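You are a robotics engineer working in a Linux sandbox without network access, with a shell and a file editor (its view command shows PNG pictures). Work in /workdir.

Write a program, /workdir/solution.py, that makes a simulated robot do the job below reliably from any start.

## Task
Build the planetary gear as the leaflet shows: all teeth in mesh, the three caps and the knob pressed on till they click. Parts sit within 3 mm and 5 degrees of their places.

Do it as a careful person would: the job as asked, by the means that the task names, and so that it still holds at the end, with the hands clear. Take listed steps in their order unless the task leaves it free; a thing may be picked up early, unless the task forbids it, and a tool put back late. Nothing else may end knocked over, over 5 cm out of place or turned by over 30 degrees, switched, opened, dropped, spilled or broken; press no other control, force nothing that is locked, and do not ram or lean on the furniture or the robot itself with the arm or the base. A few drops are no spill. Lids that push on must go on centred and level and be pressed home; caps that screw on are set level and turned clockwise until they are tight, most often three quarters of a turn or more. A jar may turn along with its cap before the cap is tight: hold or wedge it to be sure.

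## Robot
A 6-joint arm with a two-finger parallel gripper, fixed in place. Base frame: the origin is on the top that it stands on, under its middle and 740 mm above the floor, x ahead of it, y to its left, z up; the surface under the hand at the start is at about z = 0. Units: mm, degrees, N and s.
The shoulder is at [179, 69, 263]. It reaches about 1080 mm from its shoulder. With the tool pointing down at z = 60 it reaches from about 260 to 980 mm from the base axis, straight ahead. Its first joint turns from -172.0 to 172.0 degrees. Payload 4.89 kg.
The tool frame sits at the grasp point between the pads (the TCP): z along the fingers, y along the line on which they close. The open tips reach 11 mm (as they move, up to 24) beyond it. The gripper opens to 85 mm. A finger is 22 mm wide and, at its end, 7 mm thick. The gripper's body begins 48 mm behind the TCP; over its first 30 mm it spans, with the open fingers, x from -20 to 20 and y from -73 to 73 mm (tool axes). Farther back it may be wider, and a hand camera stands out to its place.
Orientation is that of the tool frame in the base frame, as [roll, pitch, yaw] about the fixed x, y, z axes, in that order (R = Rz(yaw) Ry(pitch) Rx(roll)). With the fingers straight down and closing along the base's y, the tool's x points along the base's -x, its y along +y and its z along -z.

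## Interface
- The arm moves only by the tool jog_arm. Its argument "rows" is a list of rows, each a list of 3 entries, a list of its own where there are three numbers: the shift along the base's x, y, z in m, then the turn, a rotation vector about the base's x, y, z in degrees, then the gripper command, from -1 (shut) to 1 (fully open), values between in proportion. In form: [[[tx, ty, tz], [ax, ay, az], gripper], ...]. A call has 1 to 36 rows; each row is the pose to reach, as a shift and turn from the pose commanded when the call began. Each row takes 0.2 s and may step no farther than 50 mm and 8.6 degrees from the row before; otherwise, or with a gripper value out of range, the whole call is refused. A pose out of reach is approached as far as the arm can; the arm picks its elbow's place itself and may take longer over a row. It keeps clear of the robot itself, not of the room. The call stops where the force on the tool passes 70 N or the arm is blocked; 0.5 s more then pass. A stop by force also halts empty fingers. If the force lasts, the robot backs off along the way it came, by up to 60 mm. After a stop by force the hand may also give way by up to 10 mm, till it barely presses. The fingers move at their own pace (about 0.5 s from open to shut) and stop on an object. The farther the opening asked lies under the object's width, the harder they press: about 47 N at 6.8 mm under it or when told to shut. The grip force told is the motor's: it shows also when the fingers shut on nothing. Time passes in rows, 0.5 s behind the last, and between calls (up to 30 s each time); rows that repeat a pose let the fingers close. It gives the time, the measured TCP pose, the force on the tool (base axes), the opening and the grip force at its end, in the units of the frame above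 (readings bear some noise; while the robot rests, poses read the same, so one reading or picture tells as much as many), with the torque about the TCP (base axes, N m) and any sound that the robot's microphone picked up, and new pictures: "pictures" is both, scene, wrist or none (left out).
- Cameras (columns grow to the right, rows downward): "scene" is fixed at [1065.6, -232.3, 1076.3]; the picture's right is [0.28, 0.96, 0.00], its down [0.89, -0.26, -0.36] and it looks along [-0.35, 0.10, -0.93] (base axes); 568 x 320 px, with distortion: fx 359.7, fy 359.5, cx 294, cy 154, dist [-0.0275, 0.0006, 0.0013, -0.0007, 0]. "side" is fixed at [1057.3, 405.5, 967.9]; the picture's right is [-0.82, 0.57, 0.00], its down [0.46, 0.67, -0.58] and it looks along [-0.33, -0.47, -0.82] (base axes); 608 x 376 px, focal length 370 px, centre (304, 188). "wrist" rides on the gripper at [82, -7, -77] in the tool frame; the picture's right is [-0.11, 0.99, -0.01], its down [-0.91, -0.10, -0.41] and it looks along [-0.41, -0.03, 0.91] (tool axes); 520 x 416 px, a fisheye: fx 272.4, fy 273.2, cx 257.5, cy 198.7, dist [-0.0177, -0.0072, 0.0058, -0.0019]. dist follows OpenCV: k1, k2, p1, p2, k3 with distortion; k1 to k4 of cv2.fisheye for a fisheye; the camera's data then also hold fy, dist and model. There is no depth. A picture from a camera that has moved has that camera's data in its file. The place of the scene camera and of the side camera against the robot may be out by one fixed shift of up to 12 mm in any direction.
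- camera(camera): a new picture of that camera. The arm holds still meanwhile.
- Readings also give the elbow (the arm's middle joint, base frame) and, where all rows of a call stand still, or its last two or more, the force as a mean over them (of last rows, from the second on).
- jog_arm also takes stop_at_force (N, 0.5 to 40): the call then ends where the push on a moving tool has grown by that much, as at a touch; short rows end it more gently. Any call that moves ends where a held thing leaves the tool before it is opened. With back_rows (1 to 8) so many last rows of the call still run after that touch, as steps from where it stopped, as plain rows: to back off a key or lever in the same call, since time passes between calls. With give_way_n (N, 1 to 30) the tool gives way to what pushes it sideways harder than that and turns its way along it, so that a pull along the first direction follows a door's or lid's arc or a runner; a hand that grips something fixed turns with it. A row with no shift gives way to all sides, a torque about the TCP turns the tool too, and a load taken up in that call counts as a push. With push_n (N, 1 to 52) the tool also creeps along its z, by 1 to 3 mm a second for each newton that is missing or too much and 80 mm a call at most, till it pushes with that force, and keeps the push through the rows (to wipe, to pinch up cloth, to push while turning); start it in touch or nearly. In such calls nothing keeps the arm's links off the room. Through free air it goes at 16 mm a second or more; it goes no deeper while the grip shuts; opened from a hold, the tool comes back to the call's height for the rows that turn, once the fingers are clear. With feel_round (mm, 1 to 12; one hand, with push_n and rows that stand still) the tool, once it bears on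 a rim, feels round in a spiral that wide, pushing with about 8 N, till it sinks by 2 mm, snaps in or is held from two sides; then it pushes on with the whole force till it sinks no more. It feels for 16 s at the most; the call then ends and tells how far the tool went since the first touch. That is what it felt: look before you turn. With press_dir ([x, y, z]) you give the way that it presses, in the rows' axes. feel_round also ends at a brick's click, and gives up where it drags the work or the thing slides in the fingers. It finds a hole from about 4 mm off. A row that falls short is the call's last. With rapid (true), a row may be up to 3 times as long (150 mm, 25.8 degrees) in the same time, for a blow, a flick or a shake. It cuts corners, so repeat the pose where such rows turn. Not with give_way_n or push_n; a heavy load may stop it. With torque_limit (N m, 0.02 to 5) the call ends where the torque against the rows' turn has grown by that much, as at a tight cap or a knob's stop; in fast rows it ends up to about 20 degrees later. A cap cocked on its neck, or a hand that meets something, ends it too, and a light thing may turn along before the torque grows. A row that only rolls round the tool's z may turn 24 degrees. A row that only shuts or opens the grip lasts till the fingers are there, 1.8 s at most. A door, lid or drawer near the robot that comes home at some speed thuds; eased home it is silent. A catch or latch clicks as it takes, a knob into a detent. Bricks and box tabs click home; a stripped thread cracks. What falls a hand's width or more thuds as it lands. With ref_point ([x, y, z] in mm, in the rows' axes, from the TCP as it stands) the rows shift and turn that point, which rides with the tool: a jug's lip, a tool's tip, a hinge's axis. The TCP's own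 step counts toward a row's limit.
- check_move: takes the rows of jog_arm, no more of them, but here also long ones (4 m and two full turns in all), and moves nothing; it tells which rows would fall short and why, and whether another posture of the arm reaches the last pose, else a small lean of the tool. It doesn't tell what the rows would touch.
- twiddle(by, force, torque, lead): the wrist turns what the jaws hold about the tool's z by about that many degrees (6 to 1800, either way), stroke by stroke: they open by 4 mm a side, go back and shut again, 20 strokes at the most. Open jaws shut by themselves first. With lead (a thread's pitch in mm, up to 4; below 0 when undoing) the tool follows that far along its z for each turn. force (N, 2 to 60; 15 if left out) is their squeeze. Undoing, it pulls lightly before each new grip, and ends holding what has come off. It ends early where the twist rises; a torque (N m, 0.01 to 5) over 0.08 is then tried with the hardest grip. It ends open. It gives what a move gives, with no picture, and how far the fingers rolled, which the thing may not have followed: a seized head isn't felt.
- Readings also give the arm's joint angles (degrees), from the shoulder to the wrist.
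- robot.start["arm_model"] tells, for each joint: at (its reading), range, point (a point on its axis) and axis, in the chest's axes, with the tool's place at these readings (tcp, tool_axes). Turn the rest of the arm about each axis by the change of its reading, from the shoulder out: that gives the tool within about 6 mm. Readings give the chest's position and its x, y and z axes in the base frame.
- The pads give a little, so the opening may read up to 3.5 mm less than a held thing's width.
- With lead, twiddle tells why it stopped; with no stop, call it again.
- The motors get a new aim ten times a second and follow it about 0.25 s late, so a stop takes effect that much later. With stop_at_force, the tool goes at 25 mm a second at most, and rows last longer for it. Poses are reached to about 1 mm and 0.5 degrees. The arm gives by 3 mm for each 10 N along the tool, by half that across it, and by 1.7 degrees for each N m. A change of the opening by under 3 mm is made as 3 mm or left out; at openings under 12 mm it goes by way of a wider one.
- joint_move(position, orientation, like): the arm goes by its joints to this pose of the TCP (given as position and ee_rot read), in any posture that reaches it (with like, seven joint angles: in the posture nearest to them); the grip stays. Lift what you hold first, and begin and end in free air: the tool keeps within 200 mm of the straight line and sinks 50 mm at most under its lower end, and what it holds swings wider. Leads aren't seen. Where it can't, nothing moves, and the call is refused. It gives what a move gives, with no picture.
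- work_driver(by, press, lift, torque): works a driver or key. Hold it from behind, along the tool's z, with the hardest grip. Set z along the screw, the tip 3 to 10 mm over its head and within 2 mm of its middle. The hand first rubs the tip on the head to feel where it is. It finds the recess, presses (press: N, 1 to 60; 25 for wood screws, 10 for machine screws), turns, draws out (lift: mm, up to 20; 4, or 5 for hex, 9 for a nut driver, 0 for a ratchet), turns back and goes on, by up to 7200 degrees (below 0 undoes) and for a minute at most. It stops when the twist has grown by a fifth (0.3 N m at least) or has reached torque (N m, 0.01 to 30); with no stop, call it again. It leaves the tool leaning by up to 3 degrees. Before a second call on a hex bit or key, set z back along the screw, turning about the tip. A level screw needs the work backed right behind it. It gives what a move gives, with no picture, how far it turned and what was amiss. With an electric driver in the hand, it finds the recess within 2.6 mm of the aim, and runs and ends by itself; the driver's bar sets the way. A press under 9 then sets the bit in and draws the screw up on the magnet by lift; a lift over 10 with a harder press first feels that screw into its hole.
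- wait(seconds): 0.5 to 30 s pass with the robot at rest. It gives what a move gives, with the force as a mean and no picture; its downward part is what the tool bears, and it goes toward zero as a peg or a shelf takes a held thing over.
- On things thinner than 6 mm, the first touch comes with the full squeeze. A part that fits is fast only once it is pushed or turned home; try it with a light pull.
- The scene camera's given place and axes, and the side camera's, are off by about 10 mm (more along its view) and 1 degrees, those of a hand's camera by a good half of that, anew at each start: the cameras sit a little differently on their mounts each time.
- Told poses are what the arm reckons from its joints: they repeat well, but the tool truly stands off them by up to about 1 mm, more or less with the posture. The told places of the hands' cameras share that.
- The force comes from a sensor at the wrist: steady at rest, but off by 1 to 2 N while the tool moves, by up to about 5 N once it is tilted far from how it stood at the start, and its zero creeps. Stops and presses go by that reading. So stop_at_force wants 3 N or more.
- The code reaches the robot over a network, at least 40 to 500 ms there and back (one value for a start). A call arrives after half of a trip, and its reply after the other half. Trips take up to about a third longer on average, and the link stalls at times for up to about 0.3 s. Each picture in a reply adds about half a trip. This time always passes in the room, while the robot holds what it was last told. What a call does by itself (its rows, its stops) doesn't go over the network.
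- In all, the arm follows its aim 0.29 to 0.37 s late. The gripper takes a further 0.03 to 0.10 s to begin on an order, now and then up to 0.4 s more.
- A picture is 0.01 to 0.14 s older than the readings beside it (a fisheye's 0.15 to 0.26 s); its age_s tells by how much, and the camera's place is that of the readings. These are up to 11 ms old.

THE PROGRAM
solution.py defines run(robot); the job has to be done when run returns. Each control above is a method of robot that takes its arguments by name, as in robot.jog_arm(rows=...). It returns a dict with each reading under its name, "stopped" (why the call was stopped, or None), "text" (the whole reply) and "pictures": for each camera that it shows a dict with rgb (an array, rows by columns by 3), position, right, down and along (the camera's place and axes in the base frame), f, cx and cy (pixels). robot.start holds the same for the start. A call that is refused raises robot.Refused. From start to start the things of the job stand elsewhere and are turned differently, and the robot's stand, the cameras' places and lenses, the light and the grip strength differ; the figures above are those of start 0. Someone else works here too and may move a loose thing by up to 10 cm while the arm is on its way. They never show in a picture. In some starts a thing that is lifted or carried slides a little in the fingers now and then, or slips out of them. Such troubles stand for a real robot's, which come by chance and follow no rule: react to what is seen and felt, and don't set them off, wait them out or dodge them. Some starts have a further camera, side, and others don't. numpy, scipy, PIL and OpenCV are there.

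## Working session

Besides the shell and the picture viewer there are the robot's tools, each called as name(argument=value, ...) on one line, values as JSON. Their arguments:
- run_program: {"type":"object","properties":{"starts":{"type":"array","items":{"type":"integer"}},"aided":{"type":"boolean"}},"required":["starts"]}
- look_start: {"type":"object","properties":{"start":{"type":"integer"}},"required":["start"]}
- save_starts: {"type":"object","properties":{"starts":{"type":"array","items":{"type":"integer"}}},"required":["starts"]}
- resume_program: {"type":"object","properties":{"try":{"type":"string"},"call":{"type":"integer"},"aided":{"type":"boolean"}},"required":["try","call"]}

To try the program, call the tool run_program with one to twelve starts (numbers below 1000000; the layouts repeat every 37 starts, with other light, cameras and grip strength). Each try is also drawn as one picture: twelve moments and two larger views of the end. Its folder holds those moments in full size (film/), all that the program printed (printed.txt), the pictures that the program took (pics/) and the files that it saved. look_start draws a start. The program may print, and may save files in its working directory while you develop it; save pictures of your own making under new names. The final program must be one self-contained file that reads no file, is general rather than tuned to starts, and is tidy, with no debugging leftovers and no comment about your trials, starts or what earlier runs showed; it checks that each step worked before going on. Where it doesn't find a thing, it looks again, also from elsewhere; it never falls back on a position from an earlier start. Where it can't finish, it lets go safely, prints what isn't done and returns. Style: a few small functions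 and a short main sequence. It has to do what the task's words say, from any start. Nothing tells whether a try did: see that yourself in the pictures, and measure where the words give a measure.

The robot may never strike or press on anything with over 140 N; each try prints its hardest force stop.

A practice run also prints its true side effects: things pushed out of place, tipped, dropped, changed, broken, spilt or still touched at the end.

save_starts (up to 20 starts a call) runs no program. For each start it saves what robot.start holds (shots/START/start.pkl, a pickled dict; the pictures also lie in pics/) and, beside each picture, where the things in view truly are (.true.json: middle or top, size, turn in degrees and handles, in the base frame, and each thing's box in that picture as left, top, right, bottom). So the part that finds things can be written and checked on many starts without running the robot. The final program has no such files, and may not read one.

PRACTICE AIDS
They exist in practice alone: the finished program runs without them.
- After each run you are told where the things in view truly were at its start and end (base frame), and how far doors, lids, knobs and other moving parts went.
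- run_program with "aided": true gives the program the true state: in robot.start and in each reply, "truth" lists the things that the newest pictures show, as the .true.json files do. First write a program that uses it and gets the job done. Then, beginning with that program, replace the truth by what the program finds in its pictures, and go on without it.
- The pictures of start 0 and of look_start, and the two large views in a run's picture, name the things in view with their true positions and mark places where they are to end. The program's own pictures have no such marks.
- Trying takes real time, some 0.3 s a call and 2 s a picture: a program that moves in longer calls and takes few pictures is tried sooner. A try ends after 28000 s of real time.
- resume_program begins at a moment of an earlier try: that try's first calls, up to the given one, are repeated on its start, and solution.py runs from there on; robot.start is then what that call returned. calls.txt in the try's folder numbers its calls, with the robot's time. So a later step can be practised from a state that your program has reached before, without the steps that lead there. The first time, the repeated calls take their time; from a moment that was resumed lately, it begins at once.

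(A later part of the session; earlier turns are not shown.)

run_program(starts=[7,0,2,9,13,15,16,17,18,22,23,24], aided=true)

```text
start 7: the program ran to its end; ended at 55 s after 57 calls; force stops 0; side effects: none; picture: runs/010_start7/film.png
truly, at the start (base frame, mm): ring gear middle [427.0, -794.0, 0.0], turned -60.0 degrees; planet gear middle [210.0, -345.0, 5.0], turned 164.0 degrees; planet gear middle [30.0, -608.0, 5.0], turned -37.0 degrees; planet gear middle [57.0, -489.0, 5.0], turned -151.0 degrees; sun gear middle [149.0, -470.0, 25.0], turned 168.0 degrees; planet carrier middle [-23.0, -276.0, -2.0], turned -161.0 degrees; axle cap middle [289.0, -829.0, 0.0], turned -153.0 degrees; axle cap middle [290.0, -723.0, 0.0], turned 20.0 degrees; axle cap middle [344.0, -561.0, 0.0], turned -131.0 degrees; drive knob middle [183.0, -707.0, 5.0], turned -79.0 degrees
truly, at the end (base frame, mm): ring gear middle [427.0, -794.0, 0.0], turned -60.0 degrees; planet gear middle [210.0, -345.0, 5.0], turned 164.0 degrees; planet gear middle [30.0, -608.0, 5.0], turned -37.0 degrees; planet gear middle [57.0, -489.0, 5.0], turned -151.0 degrees; sun gear middle [149.0, -470.0, 25.0], turned 168.0 degrees; planet carrier middle [-23.0, -276.0, -2.0], turned -161.0 degrees; axle cap middle [289.0, -829.0, 0.0], turned -153.0 degrees; axle cap middle [290.0, -723.0, 0.0], turned 20.0 degrees; axle cap middle [344.0, -561.0, 0.0], turned -131.0 degrees; drive knob middle [183.0, -707.0, 5.0], turned -79.0 degrees; gear leaflet middle [30.0, -805.0, 124.0], turned 133.0 degrees
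t 6 at its end (1 is at the shoulder); short by 4.0 mm and 147.0 degrees; another posture of the arm reaches the last pose)
  short [ -93.18  589.55  154.64  -17.67    8.61 -154.54] [-101.86  518.83  126.58   -9.34   17.77   61.67] 8 row 7, 8 (row 7: joint 6 at its end (1 is at the shoulder); short by 4.0 mm and 149.0 degrees; another posture of the arm reaches the last pose)
  short [ -93.18  589.55  154.64  -17.67    8.61 -154.54] [-95.27 527.03 141.53  -5.81   8.15  54.31] 7 row 7 (row 7: joint 6 at its end (1 is at the shoulder); short by 3.0 mm and 130.0 degrees; another posture of the arm reaches the last pose)
  short [ -93.18  589.55  154.64  -17.67    8.61 -154.54] [-94.66 621.18 141.6  -18.21   8.42  23.99] 7 row 7 (row 7: joint 6 at its end (1 is at the shoulder); short by 4.0 mm and 161.0 degrees; another posture of the arm reaches the last pose)
  short [ -93.18  589.55  154.64  -17.67    8.61 -154.54] [-104.41  601.48  110.73  -23.62   22.24   40.88] 7 row 7 (row 7: joint 6 at its end (1 is at the shoulder); short by 7.0 mm and 137.0 degrees; another posture of the arm reaches the last pose)
  short [ -93.18  589.55  154.64  -17.67    8.61 -154.54] [-93.89 547.63 144.57  -7.57   6.56  40.67] 7 row 7 (row 7: joint 6 at its end (1 is at the shoulder); short by 2.0 mm and 145.0 degrees; another posture of the arm reaches the last pose)
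  short [ -93.18  589.55  154.64  -17.67    8.61 -154.54] [-96.28 504.18 137.79  -3.66   9.31  68.42] 8 row 7, 8 (row 7: joint 6 at its end (1 is at the shoulder); short by 4.0 mm and 145.0 degrees; another posture of the arm reaches the last pose)
  short [ -93.18  589.55  154.64  -17.67    8.61 -154.54] [-103.17  477.28  118.61   -4.74   19.45   76.01] 8 row 7, 8 (row 7: joint 6 at its end (1 is at the shoulder); short by 4.0 mm and 135.0 degrees; another posture of the arm reaches the last pose)
  short [ -93.18  589.55  154.64  -17.67    8.61 -154.54] [-89.95 502.42 140.83   0.    -0.    60.05] 8 row 7, 8 (row 7: joint 6 at its end (1 is at the shoulder); short by 2.0 mm and 156.0 degrees; another posture of the arm reaches the last pose)
[-91.79 640.24 143.5  -19.27   4.63  12.17] 42.2
[-84.04 484.96 131.29   4.17  -9.21  65.53] 45.8
plate (214.44,-590.92,3.92) yaw -134.1 tilt 0.0 0.9655065145505771 [-1.42  2.73  5.84  0.42 -0.17 -0.12] [0.   0.   0.41 0.01] [0.65 0.68 0.69 0.57 0.69 0.68]
[-105.74  266.86  267.22   -2.67   -9.44  104.7 ] 50.1
[-76.41 731.49 254.92   6.86   7.01 134.02] 55.4
cpu 16.474229286

start 0: the program crashed; ended at 49 s after 41 calls; force stops 0; side effects: none; picture: runs/010_start0/film.png
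truly, at the start (base frame, mm): ring gear middle [602.0, -367.0, 7.0], turned 136.0 degrees; planet gear middle [665.0, 136.0, 12.0], turned -172.0 degrees; planet gear middle [748.0, 91.0, 12.0], turned -109.0 degrees; planet gear middle [748.0, 312.0, 12.0], turned 110.0 degrees; sun gear middle [839.0, 28.0, 32.0], turned 37.0 degrees; planet carrier middle [606.0, 334.0, 5.0], turned 49.0 degrees; axle cap middle [818.0, -100.0, 7.0], turned -146.0 degrees; axle cap middle [571.0, -173.0, 7.0], turned -103.0 degrees; axle cap middle [645.0, -206.0, 7.0], turned 154.0 degrees; drive knob middle [524.0, 62.0, 11.0], turned -47.0 degrees
truly, at the end (base frame, mm): ring gear middle [602.0, -367.0, 7.0], turned 136.0 degrees; planet gear middle [665.0, 136.0, 12.0], turned -172.0 degrees; planet gear middle [748.0, 91.0, 12.0], turned -109.0 degrees; planet gear middle [748.0, 312.0, 12.0], turned 110.0 degrees; sun gear middle [839.0, 28.0, 32.0], turned 37.0 degrees; planet carrier middle [606.0, 334.0, 5.0], turned 49.0 degrees; axle cap middle [818.0, -100.0, 7.0], turned -146.0 degrees; axle cap middle [571.0, -173.0, 7.0], turned -103.0 degrees; axle cap middle [645.0, -206.0, 7.0], turned 154.0 degrees; drive knob middle [524.0, 62.0, 11.0], turned -47.0 degrees; gear leaflet middle [365.0, 20.0, 143.0], turned 84.0 degrees
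nother posture of the arm reaches the last pose)
  short [ -23.88  572.53  145.57  -18.82    6.89 -160.06] [-31.09 330.19  75.76  14.17  14.27 135.69] 11 row 7, 8, 9, 10, 11 (row 7: joint 6 at its end (1 is at the shoulder); short by 6.0 mm and 162.0 degrees; another posture of the arm reaches the last pose)
  short [ -23.88  572.53  145.57  -18.82    6.89 -160.06] [-30.72 547.4  125.45 -14.61  13.81  42.5 ] 7 row 7 (row 7: joint 6 at its end (1 is at the shoulder); short by 5.0 mm and 140.0 degrees; another posture of the arm reaches the last pose)
  short [ -23.88  572.53  145.57  -18.82    6.89 -160.06] [-41.37 484.5   87.29 -15.51  28.35  59.69] 9 row 7, 8, 9 (row 7: joint 6 at its end (1 is at the shoulder); short by 6.0 mm and 165.0 degrees; another posture of the arm reaches the last pose)
  short [ -23.88  572.53  145.57  -18.82    6.89 -160.06] [-29.62 412.87 185.55   2.68   9.64 105.61] 9 row 7, 8, 9 (row 7: joint 6 at its end (1 is at the shoulder); short by 6.0 mm and 137.0 degrees; another posture of the arm reaches the last pose)
  short [ -23.88  572.53  145.57  -18.82    6.89 -160.06] [-27.66 487.91 129.44  -4.68   8.85  61.98] 8 row 7, 8 (row 7: joint 6 at its end (1 is at the shoulder); short by 3.0 mm and 151.0 degrees; another posture of the arm reaches the last pose)
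  short [ -23.88  572.53  145.57  -18.82    6.89 -160.06] [-21.7  468.19 130.71   0.    -0.    83.3 ] 9 row 7, 8, 9 (row 7: joint 6 at its end (1 is at the shoulder); short by 2.0 mm and 162.0 degrees; another posture of the arm reaches the last pose)
  short [ -23.88  572.53  145.57  -18.82    6.89 -160.06] [-20.88 451.8  130.71  -0.    -0.   144.12] 11 row 7, 8, 9, 10, 11 (row 7: joint 6 at its end (1 is at the shoulder); short by 2.0 mm and 161.0 degrees; another posture of the arm reaches the last pose)
Traceback (most recent call last):
  File "solution.py", line 686, in run
    cal.append(arm.look_at(plate[:3,3],150,20,lambda y,l: abs(wrapped(y-y0-turn))/4+abs(l-lean)/2))
               ~~~~~~~~~~~^^^^^^^^^^^^^^^^^^^^^^^^^^^^^^^^^^^^^^^^^^^^^^^^^^^^^^^^^^^^^^^^^^^^^^^^
  File "solution.py", line 644, in look_at
    raise Trouble("the camera cannot get to a place that it has to see")
<run_path>.Trouble: the camera cannot get to a place that it has to see

start 2: the program ran to its end; ended at 56 s after 30 calls; force stops 0; side effects: none; picture: runs/010_start2/film.png
truly, at the start (base frame, mm): ring gear middle [766.0, -301.0, 1.0], turned 164.0 degrees; planet gear middle [82.0, -249.0, 6.0], turned -26.0 degrees; planet gear middle [931.0, -199.0, 6.0], turned 50.0 degrees; planet gear middle [336.0, -147.0, 6.0], turned 142.0 degrees; sun gear middle [538.0, -48.0, 26.0], turned 41.0 degrees; planet carrier middle [341.0, -6.0, -1.0], turned -111.0 degrees; axle cap middle [855.0, -155.0, 2.0], turned -76.0 degrees; axle cap middle [233.0, -228.0, 2.0], turned -85.0 degrees; axle cap middle [665.0, -204.0, 2.0], turned 98.0 degrees; drive knob middle [540.0, -345.0, 6.0], turned 100.0 degrees
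truly, at the end (base frame, mm): ring gear middle [766.0, -301.0, 1.0], turned 164.0 degrees; planet gear middle [82.0, -249.0, 6.0], turned -26.0 degrees; planet gear middle [931.0, -199.0, 6.0], turned 50.0 degrees; planet gear middle [336.0, -147.0, 6.0], turned 142.0 degrees; sun gear middle [538.0, -48.0, 26.0], turned 41.0 degrees; planet carrier middle [341.0, -6.0, -1.0], turned -111.0 degrees; axle cap middle [855.0, -155.0, 2.0], turned -76.0 degrees; axle cap middle [233.0, -228.0, 2.0], turned -85.0 degrees; axle cap middle [665.0, -204.0, 2.0], turned 98.0 degrees; drive knob middle [540.0, -345.0, 6.0], turned 100.0 degrees; gear leaflet middle [561.0, -509.0, 126.0], turned 173.0 degrees
guess [ 510. -210.] 0.6555296005777359 (514.08,-219.57,10.23) yaw 83.3 tilt 0.0 0.92
leaflet (572.97,-406.24,-5.00) yaw -96.3 tilt 0.0 409.02118061077954 2.281922727701192 14.328098423
[-41.23 406.44 139.41  -0.12  -0.29   3.87] 24.1
[-42.1  541.87 142.95 -19.88   1.02   2.54] 26.7
[ -55.14  361.55  129.31   -3.82   19.55 -100.73] 31.6
[ -33.24  268.65   77.31   18.15   -8.78 -154.76] 36.0
[ -42.92  429.53  153.34   -9.67    2.94 -163.27] 39.0
plate (515.42,-224.25,4.51) yaw -96.9 tilt 0.0 0.9455801760254194 [-0.37 -3.36 -6.47 -0.17 -0.17  0.14] [0.   0.01 0.42 0.01] [0.66 0.73 0.69 0.68 0.73 0.7 ]
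[-77.12 163.21 281.49  -8.43  -5.4  -31.83] 46.8
[-26.73 700.93 273.7   -0.    -0.   -26.53] 55.7
cpu 15.794223541000001

start 9: the program ran to its end; ended at 49 s after 51 calls; force stops 0; side effects: none; picture: runs/010_start9/film.png
truly, at the start (base frame, mm): ring gear middle [691.0, -7.0, 2.0], turned 90.0 degrees; planet gear middle [848.0, 583.0, 8.0], turned -150.0 degrees; planet gear middle [883.0, -185.0, 8.0], turned 174.0 degrees; planet gear middle [910.0, 425.0, 8.0], turned 174.0 degrees; sun gear middle [882.0, 93.0, 29.0], turned -49.0 degrees; planet carrier middle [602.0, 618.0, 0.0], turned 172.0 degrees; axle cap middle [915.0, 260.0, 3.0], turned 45.0 degrees; axle cap middle [975.0, -39.0, 3.0], turned -29.0 degrees; axle cap middle [882.0, 371.0, 3.0], turned -126.0 degrees; drive knob middle [949.0, 354.0, 7.0], turned -149.0 degrees; gear leaflet middle [470.0, 256.0, 138.0], turned 85.0 degrees
truly, at the end (base frame, mm): ring gear middle [691.0, -7.0, 2.0], turned 90.0 degrees; planet gear middle [848.0, 583.0, 8.0], turned -150.0 degrees; planet gear middle [883.0, -185.0, 8.0], turned 174.0 degrees; planet gear middle [910.0, 425.0, 8.0], turned 174.0 degrees; sun gear middle [882.0, 93.0, 29.0], turned -49.0 degrees; planet carrier middle [602.0, 618.0, 0.0], turned 172.0 degrees; axle cap middle [915.0, 260.0, 3.0], turned 45.0 degrees; axle cap middle [975.0, -39.0, 3.0], turned -29.0 degrees; axle cap middle [882.0, 371.0, 3.0], turned -126.0 degrees; drive knob middle [949.0, 354.0, 7.0], turned -149.0 degrees
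 at the shoulder); short by 4.0 mm and 143.0 degrees; another posture of the arm reaches the last pose)
  short [  14.49  489.66   74.76   17.33   -9.52 -151.78] [ 11.45 646.   143.63  -6.66  -7.48 131.88] 10 row 7, 8, 9, 10 (row 7: joint 6 at its end (1 is at the shoulder); short by 5.0 mm and 146.0 degrees; another posture of the arm reaches the last pose)
  short [  14.49  489.66   74.76   17.33   -9.52 -151.78] [  7.53 589.11 134.52  -0.    -0.   142.53] 11 row 7, 8, 9, 10, 11 (row 7: joint 6 at its end (1 is at the shoulder); short by 4.0 mm and 158.0 degrees; another posture of the arm reaches the last pose)
  short [  14.49  489.66   74.76   17.33   -9.52 -151.78] [ 11.48 728.13 150.34 -19.04  -6.24 162.52] 11 row 7, 8, 9, 10, 11 (row 7: joint 6 at its end (1 is at the shoulder); short by 4.0 mm and 143.0 degrees; another posture of the arm reaches the last pose)
  short [  14.49  489.66   74.76   17.33   -9.52 -151.78] [ 13.38 718.86 147.33 -17.22 -10.33 149.95] 10 row 7, 8, 9, 10 (row 7: joint 6 at its end (1 is at the shoulder); short by 4.0 mm and 130.0 degrees; another posture of the arm reaches the last pose)
  short [  14.49  489.66   74.76   17.33   -9.52 -151.78] [ 12.   636.49 140.02  -4.58  -8.9  117.35] 9 row 7, 8, 9 (row 7: joint 6 at its end (1 is at the shoulder); short by 4.0 mm and 130.0 degrees; another posture of the arm reaches the last pose)
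  short [  14.49  489.66   74.76   17.33   -9.52 -151.78] [  5.57 520.9  109.24   9.12   4.12 155.89] 11 row 7, 8, 9, 10, 11 (row 7: joint 6 at its end (1 is at the shoulder); short by 3.0 mm and 142.0 degrees; another posture of the arm reaches the last pose)
  short [  14.49  489.66   74.76   17.33   -9.52 -151.78] [  7.23 592.09 134.52  -0.    -0.   127.23] 10 row 7, 8, 9, 10 (row 7: joint 6 at its end (1 is at the shoulder); short by 4.0 mm and 144.0 degrees; another posture of the arm reaches the last pose)
  short [  14.49  489.66   74.76   17.33   -9.52 -151.78] [ 15.06 702.81 142.67 -14.45 -13.98 136.84] 10 row 7, 8, 9, 10 (row 7: joint 6 at its end (1 is at the shoulder); short by 4.0 mm and 145.0 degrees; another posture of the arm reaches the last pose)
[   7.08  649.68  148.46   -9.24    3.56 -158.51] 38.7
plate (747.63,234.30,6.63) yaw 175.0 tilt 0.0 0.9972622675035281 [-2.53 -5.14  1.08  0.23 -0.47  0.15] [0.03 0.44 0.03 0.02] [0.72 0.76 0.75 0.71 0.76 0.76]
[ 25.4  723.28 251.6    8.22   5.53 -34.29] 44.0
[-19.85 562.44 275.21   0.22   0.03 -34.95] 49.4
cpu 16.092800303999997

start 13: the program ran to its end; ended at 49 s after 32 calls; force stops 0; side effects: none; picture: runs/010_start13/film.png
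truly, at the start (base frame, mm): ring gear middle [625.0, -78.0, -2.0], turned 139.0 degrees; planet gear middle [769.0, 426.0, 4.0], turned -105.0 degrees; planet gear middle [885.0, 438.0, 4.0], turned 146.0 degrees; planet gear middle [863.0, 624.0, 4.0], turned -5.0 degrees; sun gear middle [781.0, 126.0, 24.0], turned -160.0 degrees; planet carrier middle [667.0, 585.0, -4.0], turned -74.0 degrees; axle cap middle [813.0, -75.0, -1.0], turned -92.0 degrees; axle cap middle [829.0, 174.0, -1.0], turned 26.0 degrees; axle cap middle [776.0, 358.0, -1.0], turned -166.0 degrees; drive knob middle [645.0, 414.0, 3.0], turned -36.0 degrees; gear leaflet middle [440.0, 304.0, 115.0], turned 80.0 degrees
truly, at the end (base frame, mm): ring gear middle [625.0, -78.0, -2.0], turned 139.0 degrees; planet gear middle [769.0, 426.0, 4.0], turned -105.0 degrees; planet gear middle [885.0, 438.0, 4.0], turned 146.0 degrees; planet gear middle [863.0, 624.0, 4.0], turned -5.0 degrees; sun gear middle [781.0, 126.0, 24.0], turned -160.0 degrees; planet carrier middle [667.0, 585.0, -4.0], turned -74.0 degrees; axle cap middle [813.0, -75.0, -1.0], turned -92.0 degrees; axle cap middle [829.0, 174.0, -1.0], turned 26.0 degrees; axle cap middle [776.0, 358.0, -1.0], turned -166.0 degrees; drive knob middle [645.0, 414.0, 3.0], turned -36.0 degrees
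guess [710. 260.] 0.6539360783010894 (695.42,260.70,11.62) yaw 83.9 tilt 0.0 0.92
leaflet (527.12,300.37,-5.00) yaw 171.6 tilt 0.0 392.7827346262451 1.7898910780930632 14.658544496
[ 11.14 593.05 141.14   0.09   0.11  -3.86] 23.6
[ 11.81 734.89 144.26 -20.06  -1.26  -2.9 ] 26.2
[   1.34  568.36  132.41   -4.85   19.32 -104.39] 31.1
  short [   1.34  568.36  132.41   -4.85   19.32 -104.39] [  5.63 423.77  78.67  18.34   8.11 156.95] 9 row 7, 8, 9 (row 7: joint 6 at its end (1 is at the shoulder); short by 3.0 mm and 89.0 degrees; another posture of the arm reaches the last pose)
  short [   1.34  568.36  132.41   -4.85   19.32 -104.39] [  2.01 435.73  84.42  14.91  13.49 138.78] 8 row 7, 8 (row 7: joint 6 at its end (1 is at the shoulder); short by 3.0 mm and 77.0 degrees; another posture of the arm reaches the last pose)
[  18.02  461.58   81.27   16.9   -10.66 -148.67] 35.5
  short [  18.02  461.58   81.27   16.9   -10.66 -148.67] [ 12.3  623.85 154.71  -9.54  -3.03 162.56] 11 row 7, 8, 9, 10, 11 (row 7: joint 6 at its end (1 is at the shoulder); short by 4.0 mm and 140.0 degrees; another posture of the arm reaches the last pose)
  short [  18.02  461.58   81.27   16.9   -10.66 -148.67] [ 13.22 620.42 152.97  -8.52  -5.25 148.61] 11 row 7, 8, 9, 10, 11 (row 7: joint 6 at its end (1 is at the shoulder); short by 5.0 mm and 154.0 degrees; another posture of the arm reaches the last pose)
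[   9.36  614.22  153.24   -9.      4.14 -156.06] 38.7
plate (703.79,259.37,1.77) yaw 173.5 tilt 0.0 0.9509410634600151 [ 2.18  0.06 -4.04  0.51 -1.09  0.43] [0.01 0.42 0.01 0.  ] [0.67 0.71 0.72 0.6  0.72 0.75]
[  33.84  749.01  250.22    8.15   -5.65 -146.64] 43.3
[ -19.65  509.83  270.97    0.13    0.15 -139.45] 49.4
cpu 16.483932696

start 15: the program ran to its end; ended at 52 s after 32 calls; force stops 0; side effects: none; picture: runs/010_start15/film.png
truly, at the start (base frame, mm): ring gear middle [698.0, -48.0, 3.0], turned -147.0 degrees; planet gear middle [579.0, 457.0, 9.0], turned -34.0 degrees; planet gear middle [780.0, 568.0, 9.0], turned 53.0 degrees; planet gear middle [830.0, 688.0, 9.0], turned 45.0 degrees; sun gear middle [863.0, 174.0, 31.0], turned -5.0 degrees; planet carrier middle [599.0, 611.0, 1.0], turned -142.0 degrees; axle cap middle [938.0, 104.0, 4.0], turned 62.0 degrees; axle cap middle [877.0, 327.0, 4.0], turned -92.0 degrees; axle cap middle [704.0, 129.0, 4.0], turned -13.0 degrees; drive knob middle [931.0, 525.0, 8.0], turned 0.0 degrees; gear leaflet middle [445.0, 171.0, 122.0], turned 88.0 degrees
truly, at the end (base frame, mm): ring gear middle [698.0, -48.0, 3.0], turned -147.0 degrees; planet gear middle [579.0, 457.0, 9.0], turned -34.0 degrees; planet gear middle [780.0, 568.0, 9.0], turned 53.0 degrees; planet gear middle [830.0, 688.0, 9.0], turned 45.0 degrees; sun gear middle [863.0, 174.0, 31.0], turned -5.0 degrees; planet carrier middle [599.0, 611.0, 1.0], turned -142.0 degrees; axle cap middle [938.0, 104.0, 4.0], turned 62.0 degrees; axle cap middle [877.0, 327.0, 4.0], turned -92.0 degrees; axle cap middle [704.0, 129.0, 4.0], turned -13.0 degrees; drive knob middle [931.0, 525.0, 8.0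], turned 0.0 degrees; gear leaflet middle [445.0, 171.0, 122.0], turned 88.0 degrees
guess [720. 300.] 0.7092743996098537 (731.26,293.65,4.71) yaw 1.4 tilt 0.0 1.04
leaflet (519.09,158.46,-5.00) yaw 177.5 tilt 0.0 403.06570372665055 0.9882150995092029 14.239593404
[ 13.18 639.84 134.02   0.1   -0.1   -1.72] 24.2
[ 13.36 780.84 137.44 -20.2   -0.27  -1.82] 27.1
[   3.9   612.9   124.22   -4.08   19.6  -101.73] 32.2
  short [   3.9   612.9   124.22   -4.08   19.6  -101.73] [  8.62 470.63  71.14  18.72   7.16 159.8 ] 9 row 7, 8, 9 (row 7: joint 6 at its end (1 is at the shoulder); short by 3.0 mm and 85.0 degrees; another posture of the arm reaches the last pose)
  short [   3.9   612.9   124.22   -4.08   19.6  -101.73] [  5.18 481.3   76.31  15.62  12.65 141.92] 8 row 7, 8 (row 7: joint 6 at its end (1 is at the shoulder); short by 2.0 mm and 74.0 degrees; another posture of the arm reaches the last pose)
[  20.03  508.94   74.57   16.82  -11.35 -146.67] 36.9
  short [  20.03  508.94   74.57   16.82  -11.35 -146.67] [ 15.01 667.44 146.33  -8.68  -4.98 150.39] 11 row 7, 8, 9, 10, 11 (row 7: joint 6 at its end (1 is at the shoulder); short by 4.0 mm and 152.0 degrees; another posture of the arm reaches the last pose)
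  short [  20.03  508.94   74.57   16.82  -11.35 -146.67] [ 14.14 670.59 147.96  -9.63  -2.72 164.37] 11 row 7, 8, 9, 10, 11 (row 7: joint 6 at its end (1 is at the shoulder); short by 4.0 mm and 138.0 degrees; another posture of the arm reaches the last pose)
[  11.32  660.82  146.25   -9.04    4.53 -154.13] 40.4
plate (732.00,300.15,7.59) yaw -178.3 tilt 0.0 1.0398161548467864 [-1.65  4.78 -2.78 -0.18 -0.09 -0.3 ] [0.01 0.01 0.42 0.02] [0.72 0.76 0.76 0.62 0.76 0.75]
[ 30.4  738.92 251.1    8.9    5.   -29.11] 46.0
[-14.35 555.34 276.5    0.     0.   -29.25] 51.7
cpu 15.857672963999999

start 16: the program ran to its end; ended at 57 s after 28 calls; force stops 0; side effects: none; picture: runs/010_start16/film.png
truly, at the start (base frame, mm): ring gear middle [712.0, -55.0, 3.0], turned 78.0 degrees; planet gear middle [628.0, 367.0, 9.0], turned -41.0 degrees; planet gear middle [752.0, 586.0, 9.0], turned 154.0 degrees; planet gear middle [861.0, 98.0, 9.0], turned 171.0 degrees; sun gear middle [975.0, -109.0, 28.0], turned 28.0 degrees; planet carrier middle [763.0, 435.0, 1.0], turned -51.0 degrees; axle cap middle [846.0, 235.0, 4.0], turned 113.0 degrees; axle cap middle [657.0, 481.0, 4.0], turned -61.0 degrees; axle cap middle [917.0, 190.0, 4.0], turned 92.0 degrees; drive knob middle [601.0, 241.0, 8.0], turned -179.0 degrees; gear leaflet middle [425.0, 234.0, 119.0], turned 87.0 degrees
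truly, at the end (base frame, mm): ring gear middle [712.0, -55.0, 3.0], turned 78.0 degrees; planet gear middle [628.0, 367.0, 9.0], turned -41.0 degrees; planet gear middle [752.0, 586.0, 9.0], turned 154.0 degrees; planet gear middle [861.0, 98.0, 9.0], turned 171.0 degrees; sun gear middle [975.0, -109.0, 28.0], turned 28.0 degrees; planet carrier middle [763.0, 435.0, 1.0], turned -51.0 degrees; axle cap middle [846.0, 235.0, 4.0], turned 113.0 degrees; axle cap middle [657.0, 481.0, 4.0], turned -61.0 degrees; axle cap middle [917.0, 190.0, 4.0], turned 92.0 degrees; drive knob middle [601.0, 241.0, 8.0], turned -179.0 degrees
guess [720. 210.] 0.6468211743892667 (721.17,217.03,0.65) yaw 0.8 tilt 0.0 0.96
leaflet (515.81,225.32,-5.00) yaw 176.7 tilt 0.0 393.87235078852063 1.9761928353919844 14.705227993000001
[  6.88 601.71 129.9    0.    -0.     6.78] 26.4
[  5.72 737.91 133.52 -19.89   2.19   5.75] 29.8
[ -2.9  554.7  113.68  -0.81  20.09 -93.19] 35.6
[  13.1   463.07   69.36   17.78   -9.3  -153.26] 40.8
[   5.6   626.4   143.11   -9.47    3.52 -159.79] 44.9
plate (718.77,213.57,7.09) yaw -179.1 tilt 0.0 0.9379939043566938 [ 1.86 -7.2   4.05 -0.56 -0.22 -0.31] [0.   0.02 0.43 0.02] [0.66 0.74 0.74 0.59 0.74 0.74]
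[  33.12  726.25  257.84    6.69   -7.31 -132.12] 50.2
[ -22.27  561.35  276.14   -0.08   -0.06 -127.57] 56.9
cpu 16.402124507

start 17: the program ran to its end; ended at 54 s after 29 calls; force stops 0; side effects: none; picture: runs/010_start17/film.png
truly, at the start (base frame, mm): ring gear middle [254.0, 796.0, 3.0], turned -71.0 degrees; planet gear middle [307.0, 226.0, 9.0], turned 96.0 degrees; planet gear middle [291.0, 436.0, 9.0], turned -91.0 degrees; planet gear middle [213.0, 388.0, 9.0], turned 150.0 degrees; sun gear middle [96.0, 605.0, 30.0], turned -22.0 degrees; planet carrier middle [-11.0, 399.0, 1.0], turned 3.0 degrees; axle cap middle [50.0, 532.0, 4.0], turned 176.0 degrees; axle cap middle [277.0, 966.0, 4.0], turned 77.0 degrees; axle cap middle [43.0, 761.0, 4.0], turned 20.0 degrees; drive knob middle [323.0, 316.0, 8.0], turned 168.0 degrees; gear leaflet middle [503.0, 580.0, 121.0], turned -82.0 degrees
truly, at the end (base frame, mm): ring gear middle [254.0, 796.0, 3.0], turned -71.0 degrees; planet gear middle [307.0, 226.0, 9.0], turned 96.0 degrees; planet gear middle [291.0, 436.0, 9.0], turned -91.0 degrees; planet gear middle [213.0, 388.0, 9.0], turned 150.0 degrees; sun gear middle [96.0, 605.0, 30.0], turned -22.0 degrees; planet carrier middle [-11.0, 399.0, 1.0], turned 3.0 degrees; axle cap middle [50.0, 532.0, 4.0], turned 176.0 degrees; axle cap middle [277.0, 966.0, 4.0], turned 77.0 degrees; axle cap middle [43.0, 761.0, 4.0], turned 20.0 degrees; drive knob middle [323.0, 316.0, 8.0], turned 168.0 degrees
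guess [210. 620.] 0.5835702799287014 (228.45,603.96,1.11) yaw 1.3 tilt 0.0 1.0
leaflet (418.12,566.20,-5.00) yaw 6.9 tilt 0.0 386.5249369035512 2.0090098653874584 14.70817175
[ 61.52 530.06 130.23   0.1   -0.03  16.32] 24.6
[ 58.6  657.91 132.82 -19.55   4.77  12.9 ] 27.3
[ 51.06 462.27 108.93   2.45  19.86 -83.38] 32.2
[  67.47  387.29   68.72   18.4    -7.44 -159.01] 37.1
[  59.82  549.13  141.88   -8.56    4.99 -150.55] 40.2
plate (222.95,603.23,6.03) yaw 1.8 tilt 0.0 0.9880824556246486 [ 3.49  1.9   0.09 -0.14  0.02 -0.36] [0.24 0.02 0.01 0.02] [0.58 0.64 0.65 0.21 0.33 0.29]
[  20.39  250.75  280.05   -8.3     5.61 -145.04] 45.4
[ 71.91 730.16 250.62   8.46   5.36 -32.69] 54.5
cpu 16.497653698

start 18: the program ran to its end; ended at 65 s after 44 calls; force stops 0; side effects: none; picture: runs/010_start18/film.png
truly, at the start (base frame, mm): ring gear middle [668.0, -95.0, 5.0], turned 45.0 degrees; planet gear middle [730.0, 449.0, 11.0], turned 109.0 degrees; planet gear middle [629.0, 752.0, 11.0], turned 66.0 degrees; planet gear middle [901.0, 568.0, 11.0], turned 67.0 degrees; sun gear middle [779.0, 146.0, 31.0], turned -167.0 degrees; planet carrier middle [436.0, 624.0, 3.0], turned 23.0 degrees; axle cap middle [646.0, 187.0, 6.0], turned -90.0 degrees; axle cap middle [571.0, 417.0, 6.0], turned -42.0 degrees; axle cap middle [833.0, 27.0, 6.0], turned -141.0 degrees; drive knob middle [616.0, 154.0, 10.0], turned 133.0 degrees; gear leaflet middle [374.0, 199.0, 135.0], turned 92.0 degrees
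truly, at the end (base frame, mm): ring gear middle [668.0, -95.0, 5.0], turned 45.0 degrees; planet gear middle [730.0, 449.0, 11.0], turned 109.0 degrees; planet gear middle [629.0, 752.0, 11.0], turned 66.0 degrees; planet gear middle [901.0, 568.0, 11.0], turned 67.0 degrees; sun gear middle [779.0, 146.0, 31.0], turned -167.0 degrees; planet carrier middle [436.0, 624.0, 3.0], turned 23.0 degrees; axle cap middle [646.0, 187.0, 6.0], turned -90.0 degrees; axle cap middle [571.0, 417.0, 6.0], turned -42.0 degrees; axle cap middle [833.0, 27.0, 6.0], turned -141.0 degrees; drive knob middle [616.0, 154.0, 10.0], turned 133.0 degrees
ulder); short by 4.0 mm and 151.0 degrees; another posture of the arm reaches the last pose)
  short [  21.43  453.71   72.42   16.19  -11.91 -145.42] [ 14.64 610.75 145.05  -9.65  -2.64 164.86] 11 row 7, 8, 9, 10, 11 (row 7: joint 6 at its end (1 is at the shoulder); short by 4.0 mm and 137.0 degrees; another posture of the arm reaches the last pose)
  short [  21.43  453.71   72.42   16.19  -11.91 -145.42] [ 16.41 601.96 140.95  -7.28  -6.88 136.85] 10 row 7, 8, 9, 10 (row 7: joint 6 at its end (1 is at the shoulder); short by 4.0 mm and 137.0 degrees; another posture of the arm reaches the last pose)
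  short [  21.43  453.71   72.42   16.19  -11.91 -145.42] [ 13.03 539.88 130.77  -0.    -0.   163.03] 11 row 7, 8, 9, 10, 11 (row 7: joint 6 at its end (1 is at the shoulder); short by 4.0 mm and 136.0 degrees; another posture of the arm reaches the last pose)
  short [  21.43  453.71   72.42   16.19  -11.91 -145.42] [ 12.6  541.06 130.77  -0.    -0.   147.6 ] 11 row 7, 8, 9, 10, 11 (row 7: joint 6 at its end (1 is at the shoulder); short by 4.0 mm and 151.0 degrees; another posture of the arm reaches the last pose)
  short [  21.43  453.71   72.42   16.19  -11.91 -145.42] [ 18.04 676.33 144.82 -17.97  -8.92 154.45] 10 row 7, 8, 9, 10 (row 7: joint 6 at its end (1 is at the shoulder); short by 4.0 mm and 125.0 degrees; another posture of the arm reaches the last pose)
  short [  21.43  453.71   72.42   16.19  -11.91 -145.42] [ 17.07 593.35 137.61  -5.35  -8.46 122.47] 9 row 7, 8, 9 (row 7: joint 6 at its end (1 is at the shoulder); short by 4.0 mm and 125.0 degrees; another posture of the arm reaches the last pose)
  short [  21.43  453.71   72.42   16.19  -11.91 -145.42] [ 15.95 682.82 147.26 -19.45  -4.76 166.77] 11 row 7, 8, 9, 10, 11 (row 7: joint 6 at its end (1 is at the shoulder); short by 5.0 mm and 137.0 degrees; another posture of the arm reaches the last pose)
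  short [  21.43  453.71   72.42   16.19  -11.91 -145.42] [ 12.24 543.59 130.77  -0.    -0.   132.24] 10 row 7, 8, 9, 10 (row 7: joint 6 at its end (1 is at the shoulder); short by 5.0 mm and 138.0 degrees; another posture of the arm reaches the last pose)
[  11.64  600.58  143.66   -9.1     4.4  -153.82] 52.5
plate (664.55,288.64,9.68) yaw -179.3 tilt 0.0 0.9826189393694259 [ 0.94  7.12 -0.76  0.1   0.16  0.13] [0.01 0.02 0.4  0.01] [0.54 0.64 0.64 0.55 0.64 0.66]
[  39.67  707.37  258.24    7.92   -6.13 -140.78] 58.0
[ -16.62  523.85  279.03   -0.07    0.07 -136.72] 65.1
cpu 16.602214192

start 22: the program crashed; ended at 54 s after 41 calls; force stops 0; side effects: none; picture: runs/010_start22/film.png
truly, at the start (base frame, mm): ring gear middle [176.0, -712.0, 6.0], turned -156.0 degrees; planet gear middle [611.0, -523.0, 12.0], turned 179.0 degrees; planet gear middle [818.0, -388.0, 12.0], turned -60.0 degrees; planet gear middle [703.0, -408.0, 12.0], turned -78.0 degrees; sun gear middle [124.0, -884.0, 33.0], turned 26.0 degrees; planet carrier middle [590.0, -431.0, 4.0], turned -157.0 degrees; axle cap middle [422.0, -799.0, 7.0], turned -135.0 degrees; axle cap middle [277.0, -854.0, 7.0], turned -115.0 degrees; axle cap middle [647.0, -619.0, 7.0], turned 63.0 degrees; drive knob middle [567.0, -672.0, 11.0], turned 21.0 degrees; gear leaflet middle [263.0, -365.0, 142.0], turned 43.0 degrees
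truly, at the end (base frame, mm): ring gear middle [176.0, -712.0, 6.0], turned -156.0 degrees; planet gear middle [611.0, -523.0, 12.0], turned 179.0 degrees; planet gear middle [818.0, -388.0, 12.0], turned -60.0 degrees; planet gear middle [703.0, -408.0, 12.0], turned -78.0 degrees; sun gear middle [124.0, -884.0, 33.0], turned 26.0 degrees; planet carrier middle [590.0, -431.0, 4.0], turned -157.0 degrees; axle cap middle [422.0, -799.0, 7.0], turned -135.0 degrees; axle cap middle [277.0, -854.0, 7.0], turned -115.0 degrees; axle cap middle [647.0, -619.0, 7.0], turned 63.0 degrees; drive knob middle [567.0, -672.0, 11.0], turned 21.0 degrees; gear leaflet middle [263.0, -365.0, 142.0], turned 43.0 degrees
m and 146.0 degrees; another posture of the arm reaches the last pose)
  short [ -71.26  688.01  143.76  -18.89    6.06 -162.3 ] [-83.55 502.99 159.04   2.34  19.87  96.86] 9 row 7, 8, 9 (row 7: joint 6 at its end (1 is at the shoulder); short by 6.0 mm and 143.0 degrees; another posture of the arm reaches the last pose)
  short [ -71.26  688.01  143.76  -18.89    6.06 -162.3 ] [-74.77 699.43 127.34 -17.46   9.92  28.71] 7 row 7 (row 7: joint 6 at its end (1 is at the shoulder); short by 4.0 mm and 155.0 degrees; another posture of the arm reaches the last pose)
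  short [ -71.26  688.01  143.76  -18.89    6.06 -162.3 ] [-76.76 558.09 187.87  -0.31  10.    88.21] 9 row 7, 8, 9 (row 7: joint 6 at its end (1 is at the shoulder); short by 6.0 mm and 154.0 degrees; another posture of the arm reaches the last pose)
  short [ -71.26  688.01  143.76  -18.89    6.06 -162.3 ] [-83.55 669.61  93.95 -21.28  24.48  46.78] 8 row 7, 8 (row 7: joint 6 at its end (1 is at the shoulder); short by 6.0 mm and 153.0 degrees; another posture of the arm reaches the last pose)
  short [ -71.26  688.01  143.76  -18.89    6.06 -162.3 ] [-73.61 628.15 130.47  -6.93   7.22  45.95] 7 row 7 (row 7: joint 6 at its end (1 is at the shoulder); short by 2.0 mm and 138.0 degrees; another posture of the arm reaches the last pose)
  short [ -71.26  688.01  143.76  -18.89    6.06 -162.3 ] [-73.33 504.82 105.67   7.31   6.84 137.11] 10 row 7, 8, 9, 10 (row 7: joint 6 at its end (1 is at the shoulder); short by 4.0 mm and 137.0 degrees; another posture of the arm reaches the last pose)
  short [ -71.26  688.01  143.76  -18.89    6.06 -162.3 ] [-69.75 587.04 127.82   0.    -0.    65.25] 8 row 7, 8 (row 7: joint 6 at its end (1 is at the shoulder); short by 2.0 mm and 149.0 degrees; another posture of the arm reaches the last pose)
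Traceback (most recent call last):
  File "solution.py", line 686, in run
    cal.append(arm.look_at(plate[:3,3],150,20,lambda y,l: abs(wrapped(y-y0-turn))/4+abs(l-lean)/2))
               ~~~~~~~~~~~^^^^^^^^^^^^^^^^^^^^^^^^^^^^^^^^^^^^^^^^^^^^^^^^^^^^^^^^^^^^^^^^^^^^^^^^
  File "solution.py", line 644, in look_at
    raise Trouble("the camera cannot get to a place that it has to see")
<run_path>.Trouble: the camera cannot get to a place that it has to see

start 23: the program crashed; ended at 34 s after 41 calls; force stops 0; side effects: none; picture: runs/010_start23/film.png
truly, at the start (base frame, mm): ring gear middle [837.0, -399.0, 3.0], turned 120.0 degrees; planet gear middle [828.0, -265.0, 8.0], turned -169.0 degrees; planet gear middle [401.0, -399.0, 8.0], turned -175.0 degrees; planet gear middle [584.0, -131.0, 8.0], turned -44.0 degrees; sun gear middle [678.0, -135.0, 28.0], turned -110.0 degrees; planet carrier middle [105.0, -404.0, 1.0], turned 147.0 degrees; axle cap middle [680.0, -193.0, 4.0], turned 80.0 degrees; axle cap middle [236.0, -142.0, 4.0], turned 168.0 degrees; axle cap middle [911.0, -219.0, 4.0], turned 151.0 degrees; drive knob middle [452.0, -142.0, 7.0], turned -138.0 degrees; gear leaflet middle [510.0, -557.0, 134.0], turned -179.0 degrees
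truly, at the end (base frame, mm): ring gear middle [837.0, -399.0, 3.0], turned 120.0 degrees; planet gear middle [828.0, -265.0, 8.0], turned -169.0 degrees; planet gear middle [401.0, -399.0, 8.0], turned -175.0 degrees; planet gear middle [584.0, -131.0, 8.0], turned -44.0 degrees; sun gear middle [678.0, -135.0, 28.0], turned -110.0 degrees; planet carrier middle [105.0, -404.0, 1.0], turned 147.0 degrees; axle cap middle [680.0, -193.0, 4.0], turned 80.0 degrees; axle cap middle [236.0, -142.0, 4.0], turned 168.0 degrees; axle cap middle [911.0, -219.0, 4.0], turned 151.0 degrees; drive knob middle [452.0, -142.0, 7.0], turned -138.0 degrees; gear leaflet middle [510.0, -557.0, 134.0], turned -179.0 degrees
e of the arm reaches the last pose)
  short [ -50.16  532.84  149.59  -18.46    8.34 -156.52] [-64.93 373.2  173.42  -1.79  19.92  84.75] 9 row 7, 8, 9 (row 7: joint 6 at its end (1 is at the shoulder); short by 6.0 mm and 152.0 degrees; another posture of the arm reaches the last pose)
  short [ -50.16  532.84  149.59  -18.46    8.34 -156.52] [-62.56 290.3  153.75   9.52  17.67 118.93] 10 row 7, 8, 9, 10 (row 7: joint 6 at its end (1 is at the shoulder); short by 6.0 mm and 150.0 degrees; another posture of the arm reaches the last pose)
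  short [ -50.16  532.84  149.59  -18.46    8.34 -156.52] [-40.62 472.85 142.42  -5.69  -8.24 124.79] 10 row 7, 8, 9, 10 (row 7: joint 6 at its end (1 is at the shoulder); short by 2.0 mm and 154.0 degrees; another posture of the arm reaches the last pose)
  short [ -50.16  532.84  149.59  -18.46    8.34 -156.52] [-50.7  282.49  72.28  18.8    6.94 160.45] 11 row 7, 8, 9, 10, 11 (row 7: joint 6 at its end (1 is at the shoulder); short by 4.0 mm and 142.0 degrees; another posture of the arm reaches the last pose)
  short [ -50.16  532.84  149.59  -18.46    8.34 -156.52] [-68.72 429.86  89.2  -14.11  29.02  62.61] 9 row 7, 8, 9 (row 7: joint 6 at its end (1 is at the shoulder); short by 7.0 mm and 162.0 degrees; another posture of the arm reaches the last pose)
  short [ -50.16  532.84  149.59  -18.46    8.34 -156.52] [-57.34 500.73 128.32 -13.78  14.64  45.88] 7 row 7 (row 7: joint 6 at its end (1 is at the shoulder); short by 4.0 mm and 136.0 degrees; another posture of the arm reaches the last pose)
  short [ -50.16  532.84  149.59  -18.46    8.34 -156.52] [-64.16 222.57  27.    22.23  23.64 135.54] 11 row 7, 8, 9, 10, 11 (row 7: joint 6 at its end (1 is at the shoulder); short by 6.0 mm and 153.0 degrees; another posture of the arm reaches the last pose)
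Traceback (most recent call last):
  File "solution.py", line 686, in run
    cal.append(arm.look_at(plate[:3,3],150,20,lambda y,l: abs(wrapped(y-y0-turn))/4+abs(l-lean)/2))
               ~~~~~~~~~~~^^^^^^^^^^^^^^^^^^^^^^^^^^^^^^^^^^^^^^^^^^^^^^^^^^^^^^^^^^^^^^^^^^^^^^^^
  File "solution.py", line 644, in look_at
    raise Trouble("the camera cannot get to a place that it has to see")
<run_path>.Trouble: the camera cannot get to a place that it has to see

start 24: the program ran to its end; ended at 55 s after 31 calls; force stops 0; side effects: none; picture: runs/010_start24/film.png
truly, at the start (base frame, mm): ring gear middle [824.0, -369.0, 1.0], turned 12.0 degrees; planet gear middle [331.0, -9.0, 7.0], turned -92.0 degrees; planet gear middle [271.0, -388.0, 7.0], turned -4.0 degrees; planet gear middle [260.0, -296.0, 7.0], turned 169.0 degrees; sun gear middle [700.0, -212.0, 27.0], turned -11.0 degrees; planet carrier middle [138.0, -307.0, -1.0], turned 143.0 degrees; axle cap middle [741.0, -59.0, 2.0], turned 39.0 degrees; axle cap middle [635.0, -369.0, 2.0], turned -33.0 degrees; axle cap middle [795.0, -137.0, 2.0], turned -16.0 degrees; drive knob middle [277.0, -121.0, 6.0], turned -48.0 degrees
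truly, at the end (base frame, mm): ring gear middle [824.0, -369.0, 1.0], turned 12.0 degrees; planet gear middle [331.0, -9.0, 7.0], turned -92.0 degrees; planet gear middle [271.0, -388.0, 7.0], turned -4.0 degrees; planet gear middle [260.0, -296.0, 7.0], turned 169.0 degrees; sun gear middle [700.0, -212.0, 27.0], turned -11.0 degrees; planet carrier middle [138.0, -307.0, -1.0], turned 143.0 degrees; axle cap middle [741.0, -59.0, 2.0], turned 39.0 degrees; axle cap middle [635.0, -369.0, 2.0], turned -33.0 degrees; axle cap middle [795.0, -137.0, 2.0], turned -16.0 degrees; drive knob middle [277.0, -121.0, 6.0], turned -48.0 degrees
guess [ 500. -250.] 0.7192445769607626 (489.97,-247.83,10.09) yaw 0.2 tilt 0.0 0.96
leaflet (510.99,-454.88,-5.00) yaw -89.2 tilt 0.0 402.168559973381 1.9349444744265873 13.936387210000001
[-45.67 397.62 139.23   0.1    0.    -0.87] 25.2
[-45.52 536.14 142.99 -19.9    0.02  -0.21] 28.1
[ -59.54  360.56  131.39   -5.13   19.25 -105.5 ] 33.1
  short [ -59.54  360.56  131.39   -5.13   19.25 -105.5 ] [-52.91 221.38  76.82  18.53   7.65 158.34] 9 row 7, 8, 9 (row 7: joint 6 at its end (1 is at the shoulder); short by 3.0 mm and 86.0 degrees; another posture of the arm reaches the last pose)
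[ -39.17  252.45   76.18   18.89   -6.99 -160.15] 38.0
  short [ -39.17  252.45   76.18   18.89   -6.99 -160.15] [-42.92 427.56 152.    -8.86  -4.66 152.44] 11 row 7, 8, 9, 10, 11 (row 7: joint 6 at its end (1 is at the shoulder); short by 4.0 mm and 151.0 degrees; another posture of the arm reaches the last pose)
[ -48.23  415.89  152.25   -8.99    4.4  -153.58] 41.4
plate (499.45,-245.73,4.03) yaw -90.3 tilt 0.0 0.9753731023316322 [ 2.11  1.56 -0.12 -1.02 -0.92  0.44] [0.03 0.03 0.04 0.22] [0.74 0.74 0.76 0.19 0.42 0.46]
[-80.59 198.4  277.5   -6.36  -7.73 -50.36] 47.9
[-26.29 681.58 273.4   -0.     0.   -56.29] 55.2
cpu 15.493969328
```

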